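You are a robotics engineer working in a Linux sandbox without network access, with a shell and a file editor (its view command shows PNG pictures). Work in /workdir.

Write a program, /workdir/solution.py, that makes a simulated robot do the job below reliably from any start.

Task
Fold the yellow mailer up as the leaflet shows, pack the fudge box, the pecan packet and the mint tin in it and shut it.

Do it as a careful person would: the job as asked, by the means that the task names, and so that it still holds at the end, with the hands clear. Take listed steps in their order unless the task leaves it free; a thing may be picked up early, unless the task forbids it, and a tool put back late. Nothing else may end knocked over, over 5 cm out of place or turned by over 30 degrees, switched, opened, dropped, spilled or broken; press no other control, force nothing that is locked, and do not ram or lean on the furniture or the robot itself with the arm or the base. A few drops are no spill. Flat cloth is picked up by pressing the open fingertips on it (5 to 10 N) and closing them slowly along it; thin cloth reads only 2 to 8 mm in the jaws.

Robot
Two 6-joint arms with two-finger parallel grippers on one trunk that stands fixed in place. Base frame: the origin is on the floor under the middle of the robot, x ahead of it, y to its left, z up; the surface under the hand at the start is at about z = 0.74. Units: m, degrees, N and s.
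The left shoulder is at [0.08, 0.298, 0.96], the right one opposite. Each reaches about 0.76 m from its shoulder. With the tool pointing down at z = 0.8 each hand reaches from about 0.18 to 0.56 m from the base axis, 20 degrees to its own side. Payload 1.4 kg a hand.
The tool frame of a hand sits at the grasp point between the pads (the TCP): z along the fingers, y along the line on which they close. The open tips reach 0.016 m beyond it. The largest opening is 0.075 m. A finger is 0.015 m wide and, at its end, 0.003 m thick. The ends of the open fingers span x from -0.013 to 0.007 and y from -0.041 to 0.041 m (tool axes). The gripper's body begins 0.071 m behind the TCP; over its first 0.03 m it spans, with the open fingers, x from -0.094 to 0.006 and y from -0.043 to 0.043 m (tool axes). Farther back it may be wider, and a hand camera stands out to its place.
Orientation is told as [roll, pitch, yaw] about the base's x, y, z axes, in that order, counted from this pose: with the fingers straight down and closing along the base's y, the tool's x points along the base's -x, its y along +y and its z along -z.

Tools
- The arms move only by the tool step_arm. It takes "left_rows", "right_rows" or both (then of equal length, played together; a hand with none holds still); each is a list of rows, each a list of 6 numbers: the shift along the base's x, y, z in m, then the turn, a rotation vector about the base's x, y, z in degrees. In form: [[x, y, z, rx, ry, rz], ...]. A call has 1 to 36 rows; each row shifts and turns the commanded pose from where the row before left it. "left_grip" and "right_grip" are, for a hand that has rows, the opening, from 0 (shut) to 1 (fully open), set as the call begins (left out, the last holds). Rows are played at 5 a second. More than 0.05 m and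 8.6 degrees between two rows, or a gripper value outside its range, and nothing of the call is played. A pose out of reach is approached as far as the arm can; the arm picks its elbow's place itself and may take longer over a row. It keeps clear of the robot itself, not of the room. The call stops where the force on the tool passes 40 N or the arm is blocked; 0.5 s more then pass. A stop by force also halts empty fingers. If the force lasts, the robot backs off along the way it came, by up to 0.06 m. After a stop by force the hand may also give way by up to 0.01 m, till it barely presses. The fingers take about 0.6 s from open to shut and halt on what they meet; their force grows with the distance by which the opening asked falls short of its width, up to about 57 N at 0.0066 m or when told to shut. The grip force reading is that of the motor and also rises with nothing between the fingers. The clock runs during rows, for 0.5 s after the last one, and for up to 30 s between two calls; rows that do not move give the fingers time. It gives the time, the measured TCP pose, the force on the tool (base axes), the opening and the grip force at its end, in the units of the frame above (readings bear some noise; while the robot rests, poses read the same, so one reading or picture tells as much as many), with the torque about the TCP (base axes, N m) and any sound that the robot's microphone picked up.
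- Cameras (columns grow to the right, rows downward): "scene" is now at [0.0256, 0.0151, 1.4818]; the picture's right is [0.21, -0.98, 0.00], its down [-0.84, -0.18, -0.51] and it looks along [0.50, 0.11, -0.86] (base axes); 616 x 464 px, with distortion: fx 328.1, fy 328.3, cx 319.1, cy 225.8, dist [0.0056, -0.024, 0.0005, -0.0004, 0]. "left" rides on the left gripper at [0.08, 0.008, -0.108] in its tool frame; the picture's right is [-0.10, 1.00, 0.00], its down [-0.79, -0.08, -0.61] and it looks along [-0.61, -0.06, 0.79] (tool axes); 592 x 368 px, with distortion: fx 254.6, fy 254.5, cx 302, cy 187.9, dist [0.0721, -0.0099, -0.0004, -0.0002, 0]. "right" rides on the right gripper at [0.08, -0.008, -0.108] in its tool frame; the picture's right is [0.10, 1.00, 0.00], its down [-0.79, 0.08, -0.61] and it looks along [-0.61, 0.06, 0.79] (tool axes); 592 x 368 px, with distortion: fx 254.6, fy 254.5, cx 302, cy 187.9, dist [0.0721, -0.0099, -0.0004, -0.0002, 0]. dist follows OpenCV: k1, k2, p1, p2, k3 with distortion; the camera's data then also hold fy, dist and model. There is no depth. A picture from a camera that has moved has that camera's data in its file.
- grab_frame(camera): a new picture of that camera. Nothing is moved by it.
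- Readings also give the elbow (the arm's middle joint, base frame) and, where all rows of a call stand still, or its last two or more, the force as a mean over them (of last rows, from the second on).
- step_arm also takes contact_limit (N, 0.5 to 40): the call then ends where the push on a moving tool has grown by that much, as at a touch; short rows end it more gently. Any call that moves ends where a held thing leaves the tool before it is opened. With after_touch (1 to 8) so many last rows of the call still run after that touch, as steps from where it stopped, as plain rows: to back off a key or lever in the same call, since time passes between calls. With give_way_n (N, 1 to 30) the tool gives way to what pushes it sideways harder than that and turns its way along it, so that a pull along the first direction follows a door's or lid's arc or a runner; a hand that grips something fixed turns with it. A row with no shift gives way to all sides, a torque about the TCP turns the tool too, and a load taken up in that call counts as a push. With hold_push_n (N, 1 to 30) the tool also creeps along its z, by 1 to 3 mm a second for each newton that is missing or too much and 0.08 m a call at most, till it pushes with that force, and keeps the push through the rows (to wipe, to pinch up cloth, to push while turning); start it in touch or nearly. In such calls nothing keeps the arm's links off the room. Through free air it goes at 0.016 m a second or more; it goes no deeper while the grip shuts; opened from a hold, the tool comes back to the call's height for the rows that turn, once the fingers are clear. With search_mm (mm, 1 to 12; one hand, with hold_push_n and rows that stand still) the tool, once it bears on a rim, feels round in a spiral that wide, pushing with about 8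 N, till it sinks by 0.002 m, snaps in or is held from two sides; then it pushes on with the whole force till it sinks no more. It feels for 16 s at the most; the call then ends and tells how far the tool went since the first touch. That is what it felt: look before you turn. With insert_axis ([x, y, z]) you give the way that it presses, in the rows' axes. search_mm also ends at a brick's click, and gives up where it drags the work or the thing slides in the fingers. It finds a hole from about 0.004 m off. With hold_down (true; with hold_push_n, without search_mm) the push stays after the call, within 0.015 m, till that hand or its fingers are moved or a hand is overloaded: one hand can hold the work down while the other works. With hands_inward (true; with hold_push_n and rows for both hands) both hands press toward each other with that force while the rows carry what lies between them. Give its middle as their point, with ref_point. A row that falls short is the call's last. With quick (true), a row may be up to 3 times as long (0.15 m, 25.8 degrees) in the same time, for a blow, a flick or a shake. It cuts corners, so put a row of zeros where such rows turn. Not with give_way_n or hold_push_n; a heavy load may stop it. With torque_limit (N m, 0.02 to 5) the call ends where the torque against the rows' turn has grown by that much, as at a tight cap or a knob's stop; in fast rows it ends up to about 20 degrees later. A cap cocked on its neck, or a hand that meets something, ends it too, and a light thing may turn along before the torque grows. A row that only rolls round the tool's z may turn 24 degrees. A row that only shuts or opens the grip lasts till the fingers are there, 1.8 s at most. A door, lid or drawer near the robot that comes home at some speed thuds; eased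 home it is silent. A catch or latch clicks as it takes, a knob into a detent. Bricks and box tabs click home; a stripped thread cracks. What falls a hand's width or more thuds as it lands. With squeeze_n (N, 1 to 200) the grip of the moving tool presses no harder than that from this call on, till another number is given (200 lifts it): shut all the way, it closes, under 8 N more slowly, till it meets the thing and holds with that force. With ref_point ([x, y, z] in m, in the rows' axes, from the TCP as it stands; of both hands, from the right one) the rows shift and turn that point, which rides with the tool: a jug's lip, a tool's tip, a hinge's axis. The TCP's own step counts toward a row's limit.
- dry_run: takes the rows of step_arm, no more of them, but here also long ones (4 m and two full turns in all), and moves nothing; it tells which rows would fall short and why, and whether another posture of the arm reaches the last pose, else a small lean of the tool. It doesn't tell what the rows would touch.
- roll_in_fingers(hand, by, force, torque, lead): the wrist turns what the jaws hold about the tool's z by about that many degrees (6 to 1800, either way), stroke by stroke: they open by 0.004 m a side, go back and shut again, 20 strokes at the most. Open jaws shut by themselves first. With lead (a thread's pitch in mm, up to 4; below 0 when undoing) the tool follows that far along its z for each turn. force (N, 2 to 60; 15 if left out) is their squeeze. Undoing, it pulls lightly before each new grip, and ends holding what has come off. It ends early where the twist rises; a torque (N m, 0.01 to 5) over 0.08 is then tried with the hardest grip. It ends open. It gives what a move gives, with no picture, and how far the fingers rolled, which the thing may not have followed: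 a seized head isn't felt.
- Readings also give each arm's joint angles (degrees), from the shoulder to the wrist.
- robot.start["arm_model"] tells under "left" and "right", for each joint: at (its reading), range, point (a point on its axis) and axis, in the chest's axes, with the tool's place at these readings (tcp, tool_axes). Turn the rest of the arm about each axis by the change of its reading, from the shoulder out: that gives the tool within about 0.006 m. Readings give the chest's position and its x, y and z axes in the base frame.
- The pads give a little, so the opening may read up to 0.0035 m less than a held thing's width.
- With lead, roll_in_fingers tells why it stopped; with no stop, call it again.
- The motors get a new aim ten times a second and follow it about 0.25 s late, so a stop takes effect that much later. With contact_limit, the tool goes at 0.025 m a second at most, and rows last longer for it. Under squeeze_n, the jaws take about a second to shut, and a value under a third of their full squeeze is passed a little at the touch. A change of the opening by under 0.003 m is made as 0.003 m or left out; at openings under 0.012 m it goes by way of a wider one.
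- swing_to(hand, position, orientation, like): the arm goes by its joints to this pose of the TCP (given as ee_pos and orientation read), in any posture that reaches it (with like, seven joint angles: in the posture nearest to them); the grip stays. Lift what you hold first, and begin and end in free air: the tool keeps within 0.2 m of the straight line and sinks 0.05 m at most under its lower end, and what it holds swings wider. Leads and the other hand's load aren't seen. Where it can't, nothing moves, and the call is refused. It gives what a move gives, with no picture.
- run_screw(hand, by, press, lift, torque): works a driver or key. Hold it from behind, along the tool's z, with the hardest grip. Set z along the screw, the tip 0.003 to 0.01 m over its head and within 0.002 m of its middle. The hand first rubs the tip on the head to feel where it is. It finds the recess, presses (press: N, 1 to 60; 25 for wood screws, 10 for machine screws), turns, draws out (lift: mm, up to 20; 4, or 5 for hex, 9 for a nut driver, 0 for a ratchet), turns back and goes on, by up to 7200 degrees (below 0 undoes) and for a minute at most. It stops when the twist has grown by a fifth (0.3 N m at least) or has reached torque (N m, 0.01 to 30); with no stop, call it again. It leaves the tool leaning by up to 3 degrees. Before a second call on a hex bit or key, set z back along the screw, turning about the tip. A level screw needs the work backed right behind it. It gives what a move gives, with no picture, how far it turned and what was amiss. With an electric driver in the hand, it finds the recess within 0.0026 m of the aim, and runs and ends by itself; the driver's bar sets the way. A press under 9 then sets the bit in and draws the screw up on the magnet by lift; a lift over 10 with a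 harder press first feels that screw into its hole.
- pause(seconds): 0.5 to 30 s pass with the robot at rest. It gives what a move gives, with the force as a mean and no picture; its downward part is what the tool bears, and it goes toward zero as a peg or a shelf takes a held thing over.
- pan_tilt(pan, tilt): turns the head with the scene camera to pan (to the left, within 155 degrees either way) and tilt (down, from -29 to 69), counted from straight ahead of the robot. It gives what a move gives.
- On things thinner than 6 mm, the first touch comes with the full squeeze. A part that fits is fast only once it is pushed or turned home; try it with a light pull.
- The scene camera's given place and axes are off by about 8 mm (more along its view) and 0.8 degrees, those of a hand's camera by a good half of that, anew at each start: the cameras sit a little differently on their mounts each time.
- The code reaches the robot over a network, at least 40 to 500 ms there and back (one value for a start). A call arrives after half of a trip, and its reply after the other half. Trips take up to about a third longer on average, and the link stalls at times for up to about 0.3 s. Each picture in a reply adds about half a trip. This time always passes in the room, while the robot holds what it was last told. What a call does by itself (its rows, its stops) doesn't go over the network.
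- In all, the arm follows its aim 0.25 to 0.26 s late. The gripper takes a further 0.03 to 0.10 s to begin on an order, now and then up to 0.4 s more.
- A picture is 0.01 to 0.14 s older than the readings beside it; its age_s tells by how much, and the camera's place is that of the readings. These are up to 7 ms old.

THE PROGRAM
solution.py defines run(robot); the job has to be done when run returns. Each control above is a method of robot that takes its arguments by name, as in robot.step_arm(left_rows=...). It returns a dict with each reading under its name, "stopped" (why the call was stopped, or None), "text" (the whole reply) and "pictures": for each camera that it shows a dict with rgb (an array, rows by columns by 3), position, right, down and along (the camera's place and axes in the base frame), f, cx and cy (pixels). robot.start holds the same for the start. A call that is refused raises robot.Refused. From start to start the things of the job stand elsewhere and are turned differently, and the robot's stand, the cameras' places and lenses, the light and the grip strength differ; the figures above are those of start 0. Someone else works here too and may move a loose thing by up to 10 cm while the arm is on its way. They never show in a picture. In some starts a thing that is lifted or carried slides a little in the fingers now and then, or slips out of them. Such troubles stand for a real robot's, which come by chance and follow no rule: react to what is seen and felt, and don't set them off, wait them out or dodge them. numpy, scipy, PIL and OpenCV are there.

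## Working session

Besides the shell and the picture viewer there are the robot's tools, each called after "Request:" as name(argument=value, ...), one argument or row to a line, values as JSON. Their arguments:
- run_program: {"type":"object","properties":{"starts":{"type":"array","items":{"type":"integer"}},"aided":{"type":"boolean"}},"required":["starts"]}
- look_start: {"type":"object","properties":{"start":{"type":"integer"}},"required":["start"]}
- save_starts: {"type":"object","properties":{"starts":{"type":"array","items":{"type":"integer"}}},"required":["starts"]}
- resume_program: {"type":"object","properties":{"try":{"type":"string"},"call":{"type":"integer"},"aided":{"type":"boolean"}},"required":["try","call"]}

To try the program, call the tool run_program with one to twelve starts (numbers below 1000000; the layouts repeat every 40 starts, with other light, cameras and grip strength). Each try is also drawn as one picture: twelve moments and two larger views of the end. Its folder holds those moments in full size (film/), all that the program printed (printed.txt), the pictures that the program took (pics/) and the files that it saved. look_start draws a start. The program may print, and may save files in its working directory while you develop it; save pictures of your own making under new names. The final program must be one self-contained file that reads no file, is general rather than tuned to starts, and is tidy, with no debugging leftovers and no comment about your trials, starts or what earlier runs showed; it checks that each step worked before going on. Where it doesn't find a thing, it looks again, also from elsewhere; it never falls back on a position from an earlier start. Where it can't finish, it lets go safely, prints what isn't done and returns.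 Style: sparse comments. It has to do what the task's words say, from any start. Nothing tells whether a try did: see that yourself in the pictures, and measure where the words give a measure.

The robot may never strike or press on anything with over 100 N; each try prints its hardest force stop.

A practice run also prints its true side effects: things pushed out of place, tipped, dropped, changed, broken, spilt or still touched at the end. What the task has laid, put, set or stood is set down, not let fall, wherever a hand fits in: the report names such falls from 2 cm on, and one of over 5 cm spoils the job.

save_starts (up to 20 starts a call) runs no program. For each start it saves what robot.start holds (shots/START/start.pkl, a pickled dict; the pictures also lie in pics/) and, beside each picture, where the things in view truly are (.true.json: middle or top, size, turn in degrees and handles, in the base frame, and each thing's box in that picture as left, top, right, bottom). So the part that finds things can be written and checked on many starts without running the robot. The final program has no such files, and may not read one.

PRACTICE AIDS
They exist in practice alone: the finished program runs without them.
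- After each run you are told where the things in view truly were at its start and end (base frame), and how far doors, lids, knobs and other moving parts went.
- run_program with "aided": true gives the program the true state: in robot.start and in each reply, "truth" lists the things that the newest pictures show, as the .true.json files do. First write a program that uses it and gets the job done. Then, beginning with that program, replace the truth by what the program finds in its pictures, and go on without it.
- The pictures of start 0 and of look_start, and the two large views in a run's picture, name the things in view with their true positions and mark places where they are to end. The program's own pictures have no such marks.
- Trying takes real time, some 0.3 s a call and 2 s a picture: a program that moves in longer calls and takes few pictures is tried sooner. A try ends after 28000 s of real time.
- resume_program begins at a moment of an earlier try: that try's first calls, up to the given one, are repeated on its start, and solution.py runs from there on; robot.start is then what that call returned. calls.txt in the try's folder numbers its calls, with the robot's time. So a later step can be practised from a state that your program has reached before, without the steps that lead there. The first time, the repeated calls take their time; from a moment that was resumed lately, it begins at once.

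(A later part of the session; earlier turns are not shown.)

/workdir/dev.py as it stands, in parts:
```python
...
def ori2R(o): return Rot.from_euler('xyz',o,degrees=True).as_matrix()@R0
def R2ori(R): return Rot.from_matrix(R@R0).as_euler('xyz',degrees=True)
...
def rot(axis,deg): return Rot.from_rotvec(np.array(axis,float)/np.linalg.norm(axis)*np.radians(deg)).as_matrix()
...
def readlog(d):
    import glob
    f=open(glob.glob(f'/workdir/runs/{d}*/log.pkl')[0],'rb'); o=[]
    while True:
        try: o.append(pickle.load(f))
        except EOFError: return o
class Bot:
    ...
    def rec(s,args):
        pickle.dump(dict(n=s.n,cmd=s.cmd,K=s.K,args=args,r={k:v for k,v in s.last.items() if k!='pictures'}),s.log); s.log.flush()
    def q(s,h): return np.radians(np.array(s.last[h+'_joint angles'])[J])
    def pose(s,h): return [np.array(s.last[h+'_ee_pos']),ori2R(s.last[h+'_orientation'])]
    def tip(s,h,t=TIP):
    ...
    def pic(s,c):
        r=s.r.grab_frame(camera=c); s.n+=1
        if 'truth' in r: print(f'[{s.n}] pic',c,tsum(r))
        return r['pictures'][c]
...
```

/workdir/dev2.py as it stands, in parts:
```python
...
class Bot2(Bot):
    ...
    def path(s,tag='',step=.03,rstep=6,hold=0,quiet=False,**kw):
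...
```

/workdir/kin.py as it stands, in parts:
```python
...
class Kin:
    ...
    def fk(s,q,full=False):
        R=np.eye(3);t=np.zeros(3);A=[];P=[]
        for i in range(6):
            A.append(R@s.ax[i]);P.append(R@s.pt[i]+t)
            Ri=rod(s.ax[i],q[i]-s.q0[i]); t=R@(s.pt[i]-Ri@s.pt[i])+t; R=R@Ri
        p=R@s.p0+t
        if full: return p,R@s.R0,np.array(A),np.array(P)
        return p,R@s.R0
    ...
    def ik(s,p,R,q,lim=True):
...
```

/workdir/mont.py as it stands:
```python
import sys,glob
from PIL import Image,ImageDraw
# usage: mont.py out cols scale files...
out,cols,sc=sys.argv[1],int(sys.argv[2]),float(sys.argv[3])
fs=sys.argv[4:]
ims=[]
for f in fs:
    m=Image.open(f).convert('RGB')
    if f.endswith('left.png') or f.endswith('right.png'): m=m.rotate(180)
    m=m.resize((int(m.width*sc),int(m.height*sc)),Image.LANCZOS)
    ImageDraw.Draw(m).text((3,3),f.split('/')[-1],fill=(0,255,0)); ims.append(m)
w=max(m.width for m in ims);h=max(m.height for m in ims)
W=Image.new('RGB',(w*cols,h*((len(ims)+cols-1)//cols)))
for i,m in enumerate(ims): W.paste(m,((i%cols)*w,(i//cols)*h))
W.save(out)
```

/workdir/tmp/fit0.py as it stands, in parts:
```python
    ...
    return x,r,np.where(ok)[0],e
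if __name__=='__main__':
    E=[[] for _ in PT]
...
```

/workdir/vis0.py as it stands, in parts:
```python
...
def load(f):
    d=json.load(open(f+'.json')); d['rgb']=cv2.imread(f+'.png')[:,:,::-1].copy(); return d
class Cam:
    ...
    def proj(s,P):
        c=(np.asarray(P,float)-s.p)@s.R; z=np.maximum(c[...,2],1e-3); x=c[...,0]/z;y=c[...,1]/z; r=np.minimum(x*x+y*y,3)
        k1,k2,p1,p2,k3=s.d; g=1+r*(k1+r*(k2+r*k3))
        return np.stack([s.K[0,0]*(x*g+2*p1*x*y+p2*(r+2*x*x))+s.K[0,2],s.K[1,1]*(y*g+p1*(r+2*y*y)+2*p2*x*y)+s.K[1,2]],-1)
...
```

View /workdir/start0/pics/000_scene.png

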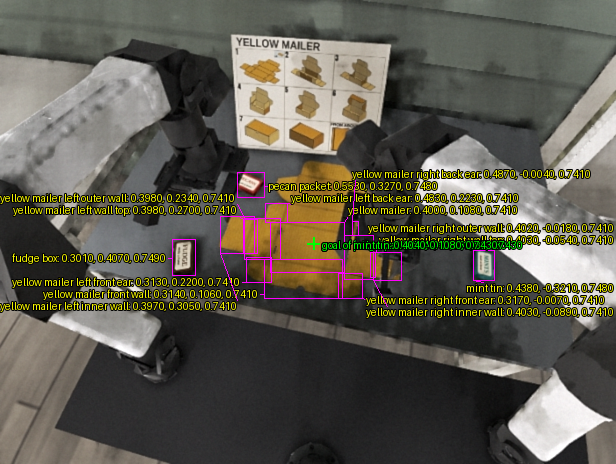

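```bash
cd /workdir; cat solution.py; ls runs tmp; python3 -c "
import json
d=json.load(open('shots/0/pics/000_scene.true.json')) if __import__('os').path.exists('shots/0/pics/000_scene.true.json') else None
print(type(d))
for t in (d if isinstance(d,list) else d.get('things',d)): print(t)
" | cut -c1-520; ls shots/0 shots/0/pics
```

```text
import sys; sys.path.insert(0,'/workdir')
from dev2 import *
def run(robot):
    b=Bot2(robot)
    D=ori2R([0,0,0]); q=dict(quiet=True,hold=3)
    b.path(left=([0.3,0.3,0.9],D),right=([0.3,-0.3,0.9],D),left_grip=0,right_grip=0,**q)
    for p,o in (([0.45,0.11,0.84],[0,15,0]),([0.52,0.11,0.80],[0,5,0]),([0.40,0.26,0.80],[0,22,0]),([0.33,0.11,0.80],[0,22,0]),([0.54,0.22,0.79],[0,0,0])):
        try: b.path(left=(p,ori2R(o)),**q); b.pic('left')
        except RuntimeError as e: print(e)
    b.path(left=([0.40,0.2,0.9],D),**q)
    b.path(right=([0.36,-0.10,1.06],rot(Z,90)@ori2R([0,-62,0])),**q)
    for g in (0,1):
        for yaw in (0,-90):
            b.path(left=([0.37,0.06,0.84],ori2R([0,0,yaw])),left_grip=g,**q); b.pic('right')
    b.path(left=([0.37,0.2,0.84],ori2R([0,0,0])),left_grip=0,**q); b.pic('left')
    b.path(left=(None,None),left_grip=1,**q); b.pic('left')
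runs:
003_start0
004_start0
005_start0
006_start0
007_start0
008_start0
009_start0
010_start0
011_start0
012_start0

tmp:
a.png
an.py
an2.py
fit0.py
leaf.png
m.png
m0.png
m1.png
m2.png
r.py
tab.py
tab2.py
<class 'dict'>
{'name': 'yellow mailer', 'centre': [0.4, 0.108, 0.741], 'size': [0.186, 0.108, 0.003], 'yaw': -89.0, 'tilt': 0, 'foot_top_z': [0.74, 0.743], 'box': [270, 222, 344, 272]}
{'name': 'fudge box', 'centre': [0.301, 0.407, 0.749], 'size': [0.085, 0.048, 0.018], 'yaw': -158.0, 'tilt': 0, 'foot_top_z': [0.74, 0.758], 'box': [172, 239, 195, 275]}
{'name': 'yellow mailer inside', 'top': [0.404, 0.108, 0.743], 'size': [0.142, 0.081], 'yaw': -89.0}
{'name': 'pecan packet', 'centre': [0.553, 0.327, 0.748], 'size': [0.075, 0.05, 0.017], 'yaw': -106.0, 'tilt': 0, 'foot_top_z': [0.74, 0.757], 'box': [237, 172, 264, 197]}
{'name': 'mint tin', 'centre': [0.438, -0.321, 0.748], 'size': [0.07, 0.044, 0.017], 'yaw': 178.0, 'tilt': 0, 'foot_top_z': [0.74, 0.757], 'box': [473, 250, 494, 280]}
{'name': 'yellow mailer right front ear', 'centre': [0.317, -0.007, 0.741], 'handles': [[0.321, -0.025, 0.741]], 'moves': 'turns', 'axis': [-1.0, -0.02, 0.0], 'pivot': [0.314, 0.017, 0.741], 'now': -0.0, 'shut_open': [90.0, 0.0], 'box': [338, 273, 362, 298]}
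{'name': 'yellow mailer left front ear', 'centre': [0.313, 0.22, 0.741], 'handles': [[0.317, 0.238, 0.741]], 'moves': 'turns', 'axis': [1.0, 0.02, 0.0], 'pivot': [0.312, 0.196, 0.741], 'now': -0.0, 'shut_open': [90.0, 0.0], 'box': [246, 257, 271, 282]}
{'name': 'yellow mailer right outer wall', 'centre': [0.402, -0.018, 0.741], 'moves': 'turns', 'axis': [-1.0, -0.02, 0.0], 'pivot': [0.402, 0.015, 0.741], 'now': -0.0, 'shut_open': [90.0, 0.0], 'box': [344, 235, 373, 279]}
{'name': 'yellow mailer front wall', 'centre': [0.314, 0.106, 0.741], 'moves': 'turns', 'axis': [-0.02, 1.0, 0.0], 'pivot': [0.346, 0.107, 0.741], 'now': 0.0, 'shut_open': [90.0, 0.0], 'box': [264, 259, 342, 298]}
{'name': 'yellow mailer right wall top', 'centre': [0.403, -0.054, 0.741], 'moves': 'turns', 'axis': [-1.0, -0.02, 0.0], 'pivot': [0.403, -0.05, 0.741], 'now': 0.0, 'shut_open': [90.0, 0.0], 'box': [370, 252, 375, 277]}
{'name': 'yellow mailer left wall top', 'centre': [0.398, 0.27, 0.741], 'moves': 'turns', 'axis': [1.0, 0.02, 0.0], 'pivot': [0.398, 0.266, 0.741], 'now': 0.0, 'shut_open': [90.0, 0.0], 'box': [243, 219, 257, 253]}
{'name': 'yellow mailer right inner wall', 'centre': [0.403, -0.089, 0.741], 'handles': [[0.404, -0.113, 0.741]], 'moves': 'turns', 'axis': [-1.0, -0.02, 0.0], 'pivot': [0.403, -0.057, 0.741], 'now': 0.0, 'shut_open': [90.0, 0.0], 'box': [373, 252, 401, 280]}
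{'name': 'yellow mailer left inner wall', 'centre': [0.397, 0.305, 0.741], 'handles': [[0.397, 0.329, 0.741]], 'moves': 'turns', 'axis': [1.0, 0.02, 0.0], 'pivot': [0.398, 0.273, 0.741], 'now': 0.0, 'shut_open': [90.0, 0.0], 'box': [220, 216, 254, 253]}
{'name': 'yellow mailer left outer wall', 'centre': [0.398, 0.234, 0.741], 'moves': 'turns', 'axis': [1.0, 0.02, 0.0], 'pivot': [0.399, 0.201, 0.741], 'now': -0.0, 'shut_open': [90.0, 0.0], 'box': [244, 218, 280, 259]}
{'name': 'yellow mailer left back ear', 'centre': [0.483, 0.223, 0.741], 'handles': [[0.479, 0.241, 0.741]], 'moves': 'turns', 'axis': [1.0, 0.02, 0.0], 'pivot': [0.486, 0.199, 0.741], 'now': 0.0, 'shut_open': [90.0, 0.0], 'box': [265, 203, 287, 222]}
{'name': 'yellow mailer right back ear', 'centre': [0.487, -0.004, 0.741], 'handles': [[0.484, -0.023, 0.741]], 'moves': 'turns', 'axis': [-1.0, -0.02, 0.0], 'pivot': [0.489, 0.019, 0.741], 'now': 0.0, 'shut_open': [90.0, 0.0], 'box': [352, 221, 358, 235]}
shots/0:
pics
start.pkl

shots/0/pics:
000_left.json
000_left.png
000_left.true.json
000_right.json
000_right.png
000_right.true.json
000_scene.json
000_scene.png
000_scene.true.json
```

View /workdir/tmp/leaf.png

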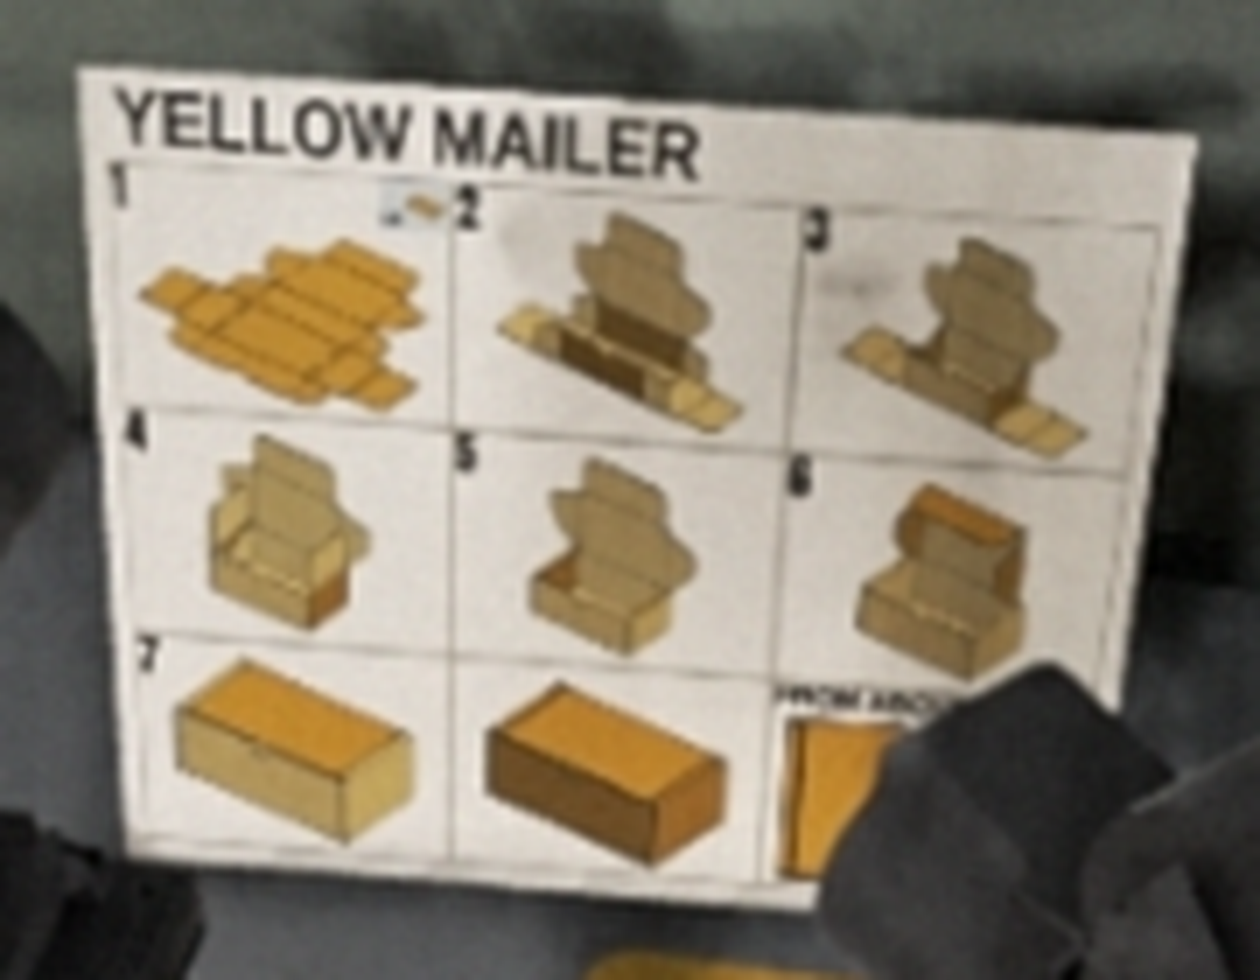

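```bash
cd /workdir; python3 - <<'E'
import json,glob
for s in range(40):
    T={}
    for f in glob.glob(f'shots/{s}/pics/*.true.json'):
        d=json.load(open(f)); L=[v for v in d.values() if isinstance(v,list)][0]
        for t in L: T[t['name']]=t
    o=f'{s:2d} '
    for n in ('yellow mailer','fudge box','pecan packet','mint tin'):
        t=T.get(n); o+=(f"{t['centre'][0]:.2f},{t['centre'][1]:5.2f},{t['yaw']:5.0f} | " if t else '       ?        | ')
    print(o,[k for k in T if not k.startswith(('yellow m','fudge','pecan','mint'))])
E
ls runs/012_start0 runs/012_start0/pics
```

```text
 0 0.40, 0.11,  -89 | 0.30, 0.41, -158 | 0.55, 0.33, -106 | 0.44,-0.32,  178 |  []
 1 0.52,-0.13,   66 | 0.48, 0.36,  -81 | 0.35, 0.25, -152 | 0.36,-0.25,  -28 |  []
 2 0.41, 0.08, -160 | 0.26, 0.34,   42 | 0.43, 0.34,   17 | 0.36,-0.33,   91 |  []
 3 0.41,-0.00,  -82 | 0.45, 0.35, -135 | 0.50, 0.26,  175 | 0.44,-0.38,  167 |  []
 4 0.40, 0.01, -167 | 0.49, 0.41,  131 | 0.48, 0.26, -143 | 0.24,-0.21, -129 |  []
 5 0.34,-0.09,  -89 | 0.29, 0.20,   75 | 0.49, 0.24, -126 | 0.58,-0.30,  133 |  []
 6 0.34, 0.00,  -86 | 0.41, 0.23,   84 | 0.58, 0.24, -137 | 0.41,-0.38,  -81 |  []
 7 0.44,-0.13,  -41 | 0.37, 0.27,  -90 | 0.55, 0.30,  -45 | 0.49,-0.36, -134 |  []
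 8 0.41, 0.03,  174 | 0.24, 0.45,  -79 | 0.56, 0.25,  -90 | 0.24,-0.26,   81 |  []
 9 0.39, 0.17, -146 | 0.39, 0.45, -166 | 0.49, 0.43, -105 | 0.27,-0.33,  107 |  []
10 0.46, 0.04,  -83 | 0.64, 0.37,  -85 | 0.54, 0.28,   72 | 0.46,-0.33,  -22 |  []
11 0.36,-0.25,  -30 | 0.25, 0.01, -111 | 0.23, 0.19,  -83 | 0.20,-0.49,  102 |  []
12 0.46,-0.02,  115 | 0.39, 0.23, -168 | 0.51, 0.28,   82 | 0.41,-0.34,  -47 |  []
13 0.43,-0.02,  -77 | 0.47, 0.33,   24 | 0.59, 0.28,   68 | 0.45,-0.35,   52 |  []
14 0.31,-0.14, -100 | 0.29, 0.32, -148 | 0.51, 0.13,   16 | 0.49,-0.42,  -90 |  []
15 0.39, 0.08, -109 | 0.44, 0.40, -116 | 0.60, 0.31,   91 | 0.41,-0.19,   35 |  []
16 0.43, 0.14, -106 | 0.36, 0.52,   42 | 0.30, 0.36,   73 | 0.47,-0.20,   70 |  []
17 0.42, 0.13,   55 | 0.29, 0.40,   51 | 0.48, 0.46,  -28 | 0.34,-0.25,   67 |  []
18 0.33,-0.00, -119 | 0.38, 0.44,  -22 | 0.55, 0.35,  -24 | 0.40,-0.34,   93 |  []
19 0.54,-0.06,  119 | 0.41, 0.37,  127 | 0.34, 0.26,   10 | 0.40,-0.38,   41 |  []
20 0.46, 0.16, -161 | 0.41, 0.48, -149 | 0.28, 0.36,   79 | 0.38,-0.24,  -43 |  []
21 0.44, 0.03, -105 | 0.41, 0.41,  101 | 0.61, 0.30,  125 | 0.50,-0.31,   60 |  []
22 0.47, 0.04,   73 | 0.35, 0.49,  165 | 0.47, 0.37,   -1 | 0.27,-0.12,  152 |  []
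23 0.43, 0.01,  -94 | 0.31, 0.37,   44 | 0.57, 0.28,  125 | 0.41,-0.32,  -47 |  []
24 0.35,-0.05, -104 | 0.47, 0.29,   37 | 0.61, 0.17,   67 | 0.42,-0.29, -164 |  []
25 0.45,-0.04, -116 | 0.58, 0.35,  100 | 0.71, 0.11,  -92 | 0.70,-0.29,   50 |  ['yellow peg']
26 0.46, 0.01,  -81 | 0.36, 0.38,   67 | 0.60, 0.28,  152 | 0.53,-0.31,   48 |  []
27 0.48,-0.10,   91 | 0.39, 0.16,  -87 | 0.60, 0.14,  174 | 0.29,-0.34, -126 |  []
28 0.44, 0.04,  -99 | 0.41, 0.36,   95 | 0.52, 0.40, -178 | 0.58,-0.21,   43 |  []
29 0.29,-0.15,  -73 | 0.52, 0.06,  159 | 0.36, 0.13,  -68 | 0.51,-0.32,   28 |  []
30 0.37,-0.15,  -63 | 0.45, 0.15,   12 | 0.26, 0.24, -105 | 0.35,-0.37,  -11 |  []
31 0.41,-0.09,  -34 | 0.39, 0.36,  -44 | 0.53, 0.25,   66 | 0.29,-0.43,   22 |  []
32 0.39,-0.04,  177 | 0.26, 0.37,  -93 | 0.26, 0.21,  -78 | 0.23,-0.30,  100 |  []
33 0.29, 0.03, -122 | 0.31, 0.32,  136 | 0.53, 0.14, -129 | 0.34,-0.32,   43 |  []
34 0.39,-0.07, -119 | 0.29, 0.29,  147 | 0.57, 0.19,   48 | 0.36,-0.34,   41 |  []
35 0.41, 0.08,  -88 | 0.64, 0.26,  -66 | 0.55, 0.29,  -91 | 0.58,-0.12,  179 |  []
36 0.46,-0.16,  -21 | 0.38, 0.33,  150 | 0.33, 0.17,  134 | 0.31,-0.34,  -83 |  []
37 0.41,-0.06,  -36 | 0.31, 0.22,   -5 | 0.46, 0.27,  -72 | 0.28,-0.33,   77 |  []
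38 0.42,-0.03,  158 | 0.29, 0.33,  162 | 0.43, 0.23,  -34 | 0.28,-0.39,  -53 |  []
39 0.47, 0.01,   86 | 0.30, 0.30,  177 | 0.19, 0.21,   65 | 0.26,-0.20,  100 |  []
runs/012_start0:
calls.txt
film
film.png
log.pkl
pics
printed.txt
solution.py

runs/012_start0/pics:
000_left.json
000_left.png
000_right.json
000_right.png
000_scene.json
000_scene.png
004_left.json
004_left.png
006_left.json
006_left.png
009_left.json
009_left.png
014_right.json
014_right.png
017_right.json
017_right.png
019_right.json
019_right.png
022_right.json
022_right.png
024_left.json
024_left.png
027_left.json
027_left.png
```

```bash
cd /workdir; python3 mont.py tmp/m.png 2 1.3 runs/012_start0/pics/0{14,17,19,22}_right.png; python3 - <<'E'
import pickle,numpy as np
from kin import *
st=pickle.load(open('shots/0/start.pkl','rb'))
K=Kin(st,'left'); np.set_printoptions(precision=4,suppress=True)
print(np.degrees(K.lim)); print(np.degrees(K.q0))
for i in range(6): print(i,K.R0.T@(K.pt[i]-K.p0),K.R0.T@K.ax[i], K.pt[i])
E
```

```text
[[-148.  173.]
 [ -88.  118.]
 [   2.  175.]
 [ -88.   88.]
 [   2.  178.]
 [-118.  118.]]
[ 6.95  1.54 95.68 82.62 90.46  6.57]
0 [0.233  0.0297 0.0925] [ 0.0035 -0.0077  1.    ] [0.06   0.3001 0.9192]
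1 [0.213  0.0278 0.0517] [-0.1143  0.9934  0.0081] [0.0799 0.2977 0.9601]
2 [ 0.205   0.029  -0.2122] [-0.1143  0.9934  0.0081] [0.0869 0.2968 1.224 ]
3 [-0.0441  0.0005 -0.2402] [-0.1143  0.9934  0.0081] [0.3357 0.2665 1.2527]
4 [-0.0832 -0.0046 -0.1662] [-0.9934 -0.1143  0.    ] [0.3751 0.2617 1.1788]
5 [-0.044   0.     -0.1309] [ 0. -0. -1.] [0.336  0.2668 1.1434]
```

View /workdir/tmp/m.png

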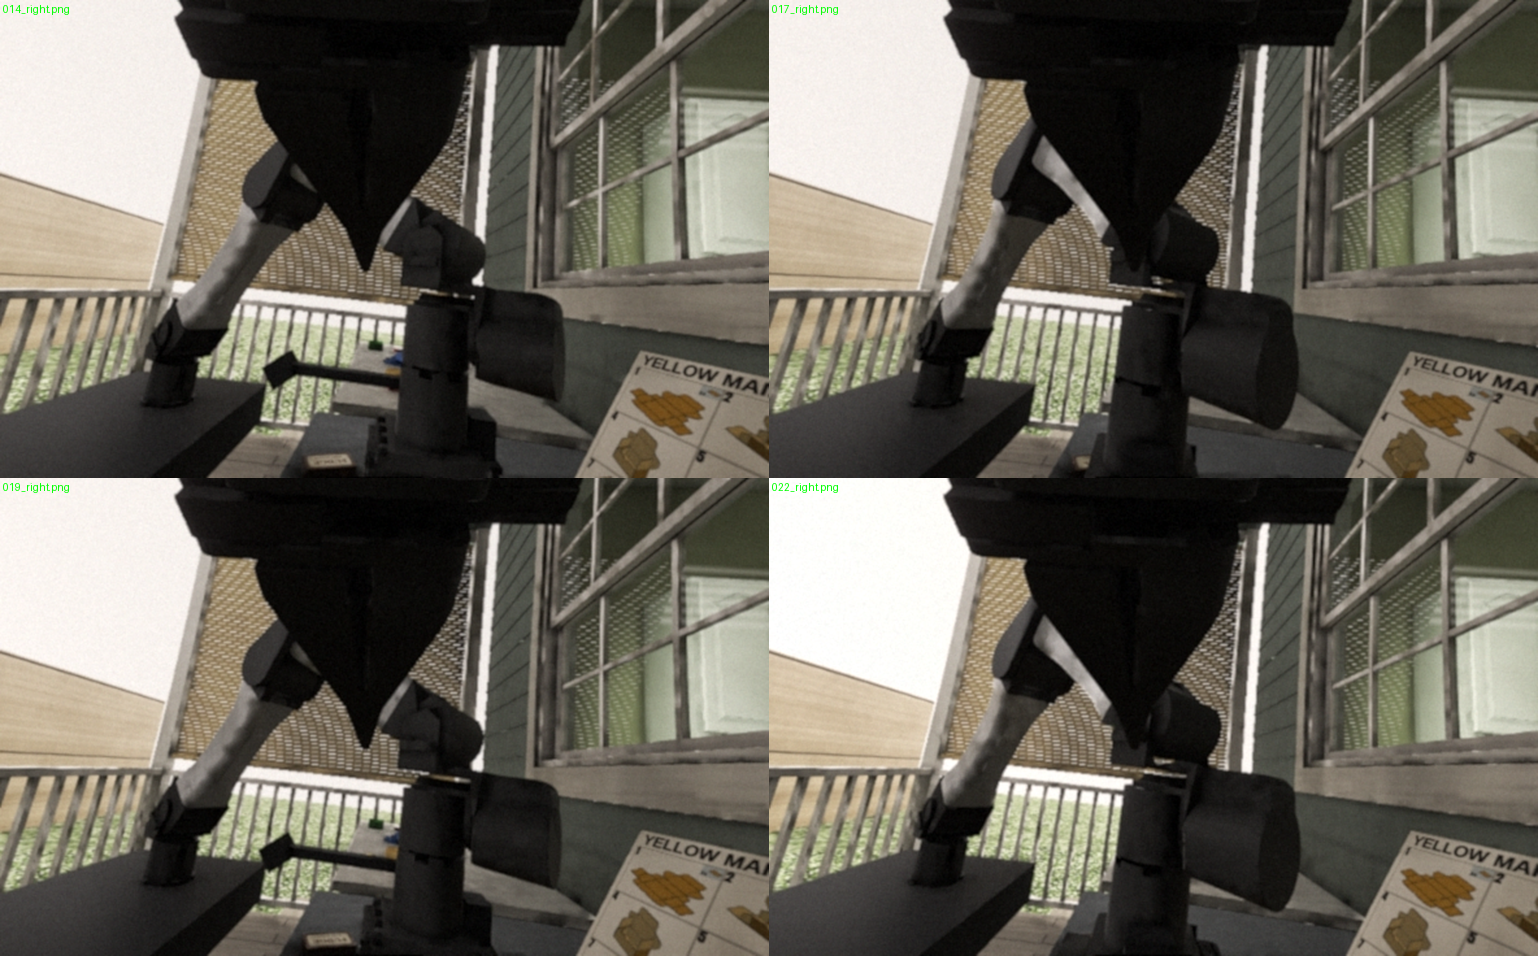

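```bash
cd /workdir; cat > solution.py <<'E'
import sys; sys.path.insert(0,'/workdir')
from dev2 import *
def run(robot):
    b=Bot2(robot)
    D=ori2R([0,0,0]); q=dict(quiet=True,hold=3)
    b.path(left=([0.35,0.2,1.0],D),right=([0.3,-0.2,1.0],D),left_grip=0,right_grip=1,**q)
    b.path(right=([0.36,-0.03,1.04],rot(Z,90)@ori2R([0,-62,0])),**q)
    for g in (0,1):
        for yaw in (0,-90):
            b.path(left=([0.37,0.10,0.98],ori2R([0,0,yaw])),left_grip=g,**q); b.pic('right')
E
```

```text
(no output)
```

Request:
run_program(
  starts=[0],
  aided=true,
)

```text
start 0: the program crashed; ended at 10 s after 4 calls; force stops 0; side effects: none; picture: runs/013_start0/film.png
truly, at the start (base frame, m): yellow mailer middle [0.4, 0.108, 0.741], turned -89.0 degrees; fudge box middle [0.301, 0.407, 0.749], turned -158.0 degrees; yellow mailer inside top [0.404, 0.108, 0.743], turned -89.0 degrees; pecan packet middle [0.553, 0.327, 0.748], turned -106.0 degrees; mint tin middle [0.438, -0.321, 0.748], turned 178.0 degrees; yellow mailer right front ear middle [0.317, -0.007, 0.741], turned to -0.0 degrees (shut 90.0, open 0.0); yellow mailer left front ear middle [0.313, 0.22, 0.741], turned to -0.0 degrees (shut 90.0, open 0.0); yellow mailer right outer wall middle [0.402, -0.018, 0.741], turned to -0.0 degrees (shut 90.0, open 0.0); yellow mailer front wall middle [0.314, 0.106, 0.741], turned to 0.0 degrees (shut 90.0, open 0.0); yellow mailer right wall top middle [0.403, -0.054, 0.741], turned to 0.0 degrees (shut 90.0, open 0.0); yellow mailer left wall top middle [0.398, 0.27, 0.741], turned to 0.0 degrees (shut 90.0, open 0.0); yellow mailer right inner wall middle [0.403, -0.089, 0.741], turned to 0.0 degrees (shut 90.0, open 0.0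); yellow mailer left inner wall middle [0.397, 0.305, 0.741], turned to 0.0 degrees (shut 90.0, open 0.0); yellow mailer left outer wall middle [0.398, 0.234, 0.741], turned to -0.0 degrees (shut 90.0, open 0.0); yellow mailer left back ear middle [0.483, 0.223, 0.741], turned to 0.0 degrees (shut 90.0, open 0.0); yellow mailer right back ear middle [0.487, -0.004, 0.741], turned to 0.0 degrees (shut 90.0, open 0.0)
truly, at the end (base frame, m): yellow mailer middle [0.4, 0.108, 0.741], turned -89.0 degrees; fudge box middle [0.301, 0.407, 0.749], turned -158.0 degrees; yellow mailer inside top [0.404, 0.108, 0.743], turned -89.0 degrees; pecan packet middle [0.553, 0.327, 0.748], turned -106.0 degrees; mint tin middle [0.438, -0.321, 0.748], turned 178.0 degrees; yellow mailer front wall middle [0.314, 0.106, 0.741], turned to 0.0 degrees (shut 90.0, open 0.0); yellow mailer right front ear middle [0.317, -0.007, 0.741], turned to -0.0 degrees (shut 90.0, open 0.0); yellow mailer back wall middle [0.487, 0.109, 0.741], turned to -0.0 degrees (shut 90.0, open 0.0); yellow mailer right outer wall middle [0.402, -0.018, 0.741], turned to -0.0 degrees (shut 90.0, open 0.0); yellow mailer left front ear middle [0.313, 0.22, 0.741], turned to -0.0 degrees (shut 90.0, open 0.0); yellow mailer left outer wall middle [0.398, 0.234, 0.741], turned to -0.0 degrees (shut 90.0, open 0.0); yellow mailer right wall top middle [0.403, -0.054, 0.741], turned to 0.0 degrees (shut 90.0, open 0.0); yellow mailer right back ear middle [0.487, -0.004, 0.741], turned to 0.0 degrees (shut 90.0, open 0.0); yellow mailer left back ear middle [0.483, 0.223, 0.741], turned to 0.0 degrees (shut 90.0, open 0.0); yellow mailer left wall top middle [0.398, 0.27, 0.741], turned to 0.0 degrees (shut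 90.0, open 0.0); yellow mailer right inner wall middle [0.403, -0.089, 0.741], turned to 0.0 degrees (shut 90.0, open 0.0)
truly, parts that move: yellow mailer right front ear turns from 90 (shut) to 0 (open) degrees: -0 at the start, -0 to -0 on the way, -0 at the end; yellow mailer left front ear turns from 90 (shut) to 0 (open) degrees: -0 at the start, -0 to -0 on the way, -0 at the end; yellow mailer right outer wall turns from 90 (shut) to 0 (open) degrees: -0 at the start, -0 to -0 on the way, -0 at the end; yellow mailer front wall turns from 90 (shut) to 0 (open) degrees: 0 at the start, 0 to 0 on the way, 0 at the end; yellow mailer right wall top turns from 90 (shut) to 0 (open) degrees: 0 at the start, 0 to 0 on the way, 0 at the end; yellow mailer left wall top turns from 90 (shut) to 0 (open) degrees: 0 at the start, 0 to 0 on the way, 0 at the end; yellow mailer right inner wall turns from 90 (shut) to 0 (open) degrees: 0 at the start, 0 to 0 on the way, 0 at the end; yellow mailer left inner wall turns from 90 (shut) to 0 (open) degrees: 0 at the start, 0 to 0 on the way, 0 at the end
[4] pic right M[0.4, 0.108, 0.741] y-89 t0 
Traceback (most recent call last):
  File "solution.py", line 10, in run
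    b.path(left=([0.37,0.10,0.98],ori2R([0,0,yaw])),left_grip=g,**q); b.pic('right')
    ~~~~~~^^^^^^^^^^^^^^^^^^^^^^^^^^^^^^^^^^^^^^^^^^^^^^^^^^^^^^^^^^
  File "/workdir/dev2.py", line 55, in path
    if e>1e-3: raise RuntimeError(f'unreachable {tag} {h} {pk} {np.degrees(q)}')
               ^^^^^^^^^^^^^^^^^^^^^^^^^^^^^^^^^^^^^^^^^^^^^^^^^^^^^^^^^^^^^^^^^
RuntimeError: unreachable  left [0.368  0.1002 0.996 ] [30.1447 32.0172 59.7713 88.     89.9983 24.5242]
```

```bash
cd /workdir; cat > fake.py <<'E'
import pickle,numpy as np
from dev import *
class Fake:
    class Refused(Exception): pass
    def __init__(s,start=0):
        s.start=pickle.load(open(f'/workdir/shots/{start}/start.pkl','rb')); s.last=dict(s.start)
        s.K={h:Kin(s.start,h) for h in H}; s.q={h:s.K[h].q0.copy() for h in H}
        s.c={h:list(s.K[h].fk(s.q[h])) for h in H}; s.t=0
    def rep(s):
        r=dict(s.last); r['stopped']=None; r['text']=''; r['time']=s.t
        for h in H:
            p,R=s.K[h].fk(s.q[h]); r[h+'_ee_pos']=list(p); r[h+'_orientation']=list(R2ori(R))
            a=np.zeros(7); a[J]=np.degrees(s.q[h]); r[h+'_joint angles']=list(a)
        s.last=r; return r
    def step_arm(s,**k):
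        for h in H:
            for row in k.get(h+'_rows',[]):
                s.c[h]=[s.c[h][0]+row[:3],Rot.from_rotvec(row[3:],degrees=True).as_matrix()@s.c[h][1]]
                s.q[h]=s.K[h].ik(*s.c[h],s.q[h])[0]
        s.t+=.5+.2*max(len(k.get(h+'_rows',[])) for h in H)
        return s.rep()
    def grab_frame(s,camera): r=s.rep(); r['pictures']=s.start['pictures']; return r
    def pause(s,seconds): s.t+=seconds; return s.rep()
if __name__=='__main__':
    import runpy,os,sys
    os.chdir('/workdir/tmp'); f=Fake(int(sys.argv[1]) if len(sys.argv)>1 else 0); runpy.run_path('/workdir/solution.py')['run'](f); print('ok t',f.t)
E
sed -i 's/\[0.37,0.10,0.98\]/[0.35,0.12,0.92]/; s/\[0.36,-0.03,1.04\],rot(Z,90)@ori2R(\[0,-62,0\])/[0.34,-0.02,0.98],rot(Z,90)@ori2R([0,-62,0])/' solution.py; python3 fake.py; python3 mont.py tmp/m.png 1 1.5 runs/013_start0/pics/004_right.png
```

```text
ok t 21.4Traceback (most recent call last):
  File "/workdir/mont.py", line 8, in <module>
    m=Image.open(f).convert('RGB')
      ~~~~~~~~~~^^^
    fp = builtins.open(filename, "rb")
FileNotFoundError: [Errno 2] No such file or directory: 'runs/013_start0/pics/004_right.png'
```

View /workdir/tmp/m.png

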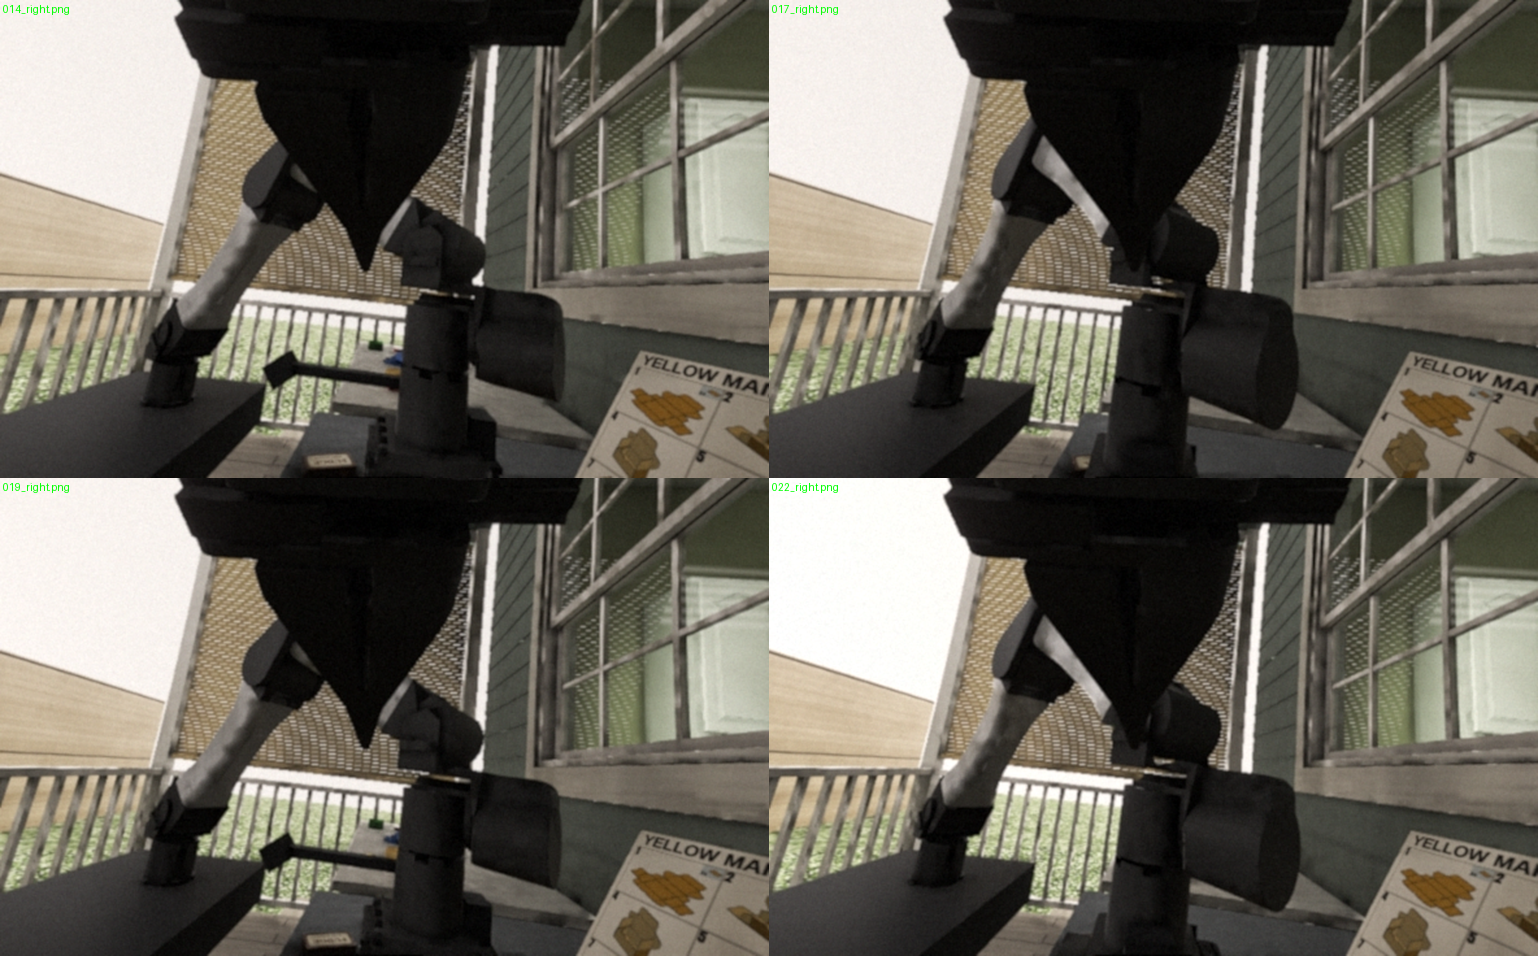

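Request:
run_program(
  starts=[0],
  aided=true,
)

```text
start 0: the program ran to its end; ended at 23 s after 10 calls; force stops 0; side effects: none; picture: runs/014_start0/film.png
truly, at the start (base frame, m): yellow mailer middle [0.4, 0.108, 0.741], turned -89.0 degrees; fudge box middle [0.301, 0.407, 0.749], turned -158.0 degrees; yellow mailer inside top [0.404, 0.108, 0.743], turned -89.0 degrees; pecan packet middle [0.553, 0.327, 0.748], turned -106.0 degrees; mint tin middle [0.438, -0.321, 0.748], turned 178.0 degrees; yellow mailer right front ear middle [0.317, -0.007, 0.741], turned to -0.0 degrees (shut 90.0, open 0.0); yellow mailer left front ear middle [0.313, 0.22, 0.741], turned to -0.0 degrees (shut 90.0, open 0.0); yellow mailer right outer wall middle [0.402, -0.018, 0.741], turned to -0.0 degrees (shut 90.0, open 0.0); yellow mailer front wall middle [0.314, 0.106, 0.741], turned to 0.0 degrees (shut 90.0, open 0.0); yellow mailer right wall top middle [0.403, -0.054, 0.741], turned to 0.0 degrees (shut 90.0, open 0.0); yellow mailer left wall top middle [0.398, 0.27, 0.741], turned to 0.0 degrees (shut 90.0, open 0.0); yellow mailer right inner wall middle [0.403, -0.089, 0.741], turned to 0.0 degrees (shut 90.0, open 0.0); yellow mailer left inner wall middle [0.397, 0.305, 0.741], turned to 0.0 degrees (shut 90.0, open 0.0); yellow mailer left outer wall middle [0.398, 0.234, 0.741], turned to -0.0 degrees (shut 90.0, open 0.0); yellow mailer left back ear middle [0.483, 0.223, 0.741], turned to 0.0 degrees (shut 90.0, open 0.0); yellow mailer right back ear middle [0.487, -0.004, 0.741], turned to 0.0 degrees (shut 90.0, open 0.0)
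truly, at the end (base frame, m): yellow mailer middle [0.4, 0.108, 0.741], turned -89.0 degrees; fudge box middle [0.301, 0.407, 0.749], turned -158.0 degrees; yellow mailer inside top [0.404, 0.108, 0.743], turned -89.0 degrees; pecan packet middle [0.553, 0.327, 0.748], turned -106.0 degrees; mint tin middle [0.438, -0.321, 0.748], turned 178.0 degrees; yellow mailer front wall middle [0.314, 0.106, 0.741], turned to 0.0 degrees (shut 90.0, open 0.0); yellow mailer left front ear middle [0.313, 0.22, 0.741], turned to -0.0 degrees (shut 90.0, open 0.0); yellow mailer left outer wall middle [0.398, 0.234, 0.741], turned to -0.0 degrees (shut 90.0, open 0.0); yellow mailer right front ear middle [0.317, -0.007, 0.741], turned to -0.0 degrees (shut 90.0, open 0.0); yellow mailer back wall middle [0.487, 0.109, 0.741], turned to -0.0 degrees (shut 90.0, open 0.0); yellow mailer right outer wall middle [0.402, -0.018, 0.741], turned to -0.0 degrees (shut 90.0, open 0.0); yellow mailer left wall top middle [0.398, 0.27, 0.741], turned to 0.0 degrees (shut 90.0, open 0.0); yellow mailer left back ear middle [0.483, 0.223, 0.741], turned to 0.0 degrees (shut 90.0, open 0.0); yellow mailer right wall top middle [0.403, -0.054, 0.741], turned to 0.0 degrees (shut 90.0, open 0.0); yellow mailer right inner wall middle [0.403, -0.089, 0.741], turned to 0.0 degrees (shut 90.0, open 0.0); yellow mailer left inner wall middle [0.397, 0.305, 0.741], turned to 0.0 degrees (shut 90.0, open 0.0)
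truly, parts that move: yellow mailer right front ear turns from 90 (shut) to 0 (open) degrees: -0 at the start, -0 to -0 on the way, -0 at the end; yellow mailer left front ear turns from 90 (shut) to 0 (open) degrees: -0 at the start, -0 to -0 on the way, -0 at the end; yellow mailer right outer wall turns from 90 (shut) to 0 (open) degrees: -0 at the start, -0 to -0 on the way, -0 at the end; yellow mailer front wall turns from 90 (shut) to 0 (open) degrees: 0 at the start, 0 to 0 on the way, 0 at the end; yellow mailer right wall top turns from 90 (shut) to 0 (open) degrees: 0 at the start, 0 to 0 on the way, 0 at the end; yellow mailer left wall top turns from 90 (shut) to 0 (open) degrees: 0 at the start, 0 to 0 on the way, 0 at the end; yellow mailer right inner wall turns from 90 (shut) to 0 (open) degrees: 0 at the start, 0 to 0 on the way, 0 at the end; yellow mailer left inner wall turns from 90 (shut) to 0 (open) degrees: 0 at the start, 0 to 0 on the way, 0 at the end
[4] pic right M[0.4, 0.108, 0.741] y-89 t0 
[6] pic right M[0.4, 0.108, 0.741] y-89 t0 
[8] pic right M[0.4, 0.108, 0.741] y-89 t0 
[10] pic right M[0.4, 0.108, 0.741] y-89 t0
```

```bash
cd /workdir; cat > tmp/hand.py <<'E'
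import sys; sys.path.insert(0,'/workdir')
from vis0 import *; from dev import *; import glob
L=readlog('014'); out=[]
for f in sorted(glob.glob('/workdir/runs/014*/pics/*right.png'))[1:]:
    n=int(f.split('/')[-1][:3]); e=[e for e in L if e['n']<=n][-1]['r']; c=Cam(load(f[:-4]))
    p=np.array(e['left_ee_pos']);R=ori2R(e['left_orientation']); side=abs(e['left_orientation'][2])<45
    u,v=np.meshgrid(np.arange(-.13,.13,.0005),np.arange(-.17,.04,.0005))
    P=p+(np.stack([u,0*u+(-e['left_grip_width']/2),v],-1) if side else np.stack([0*u,u,v],-1))@R.T
    uv=c.proj(P).astype(np.float32); im=cv2.remap(c.rgb,uv[...,0],uv[...,1],cv2.INTER_CUBIC)
    im=(255*(im/255.)**.45).astype(np.uint8)
    for k in range(0,520,40): im[::4,k+20 if k+20<520 else 0]=(0,255,0)
    for k in range(20,420,40): im[k,::4]=(0,255,0)
    cv2.circle(im,(260,340),3,(255,0,0),-1); out.append(im)
cv2.imwrite('/workdir/tmp/m.png',np.vstack([np.hstack(out[:2]),np.hstack(out[2:])])[:,:,::-1])
E
ls runs/014*/pics; python3 tmp/hand.py
```

```text
000_left.json
000_left.png
000_right.json
000_right.png
000_scene.json
000_scene.png
005_right.json
005_right.png
008_right.json
008_right.png
010_right.json
010_right.png
013_right.json
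013_right.png
```

```bash
cd /workdir; sed -i "s|^for f in sorted(glob.glob('/workdir/runs/014\*/pics/\*right.png'))\[1:\]:|for f,n in zip(sorted(glob.glob('/workdir/runs/014*/pics/*right.png'))[1:],(4,6,8,10)):|; s|n=int(f.split('/')\[-1\]\[:3\]); ||" tmp/hand.py; python3 tmp/hand.py && echo ok
```

```text
ok
```

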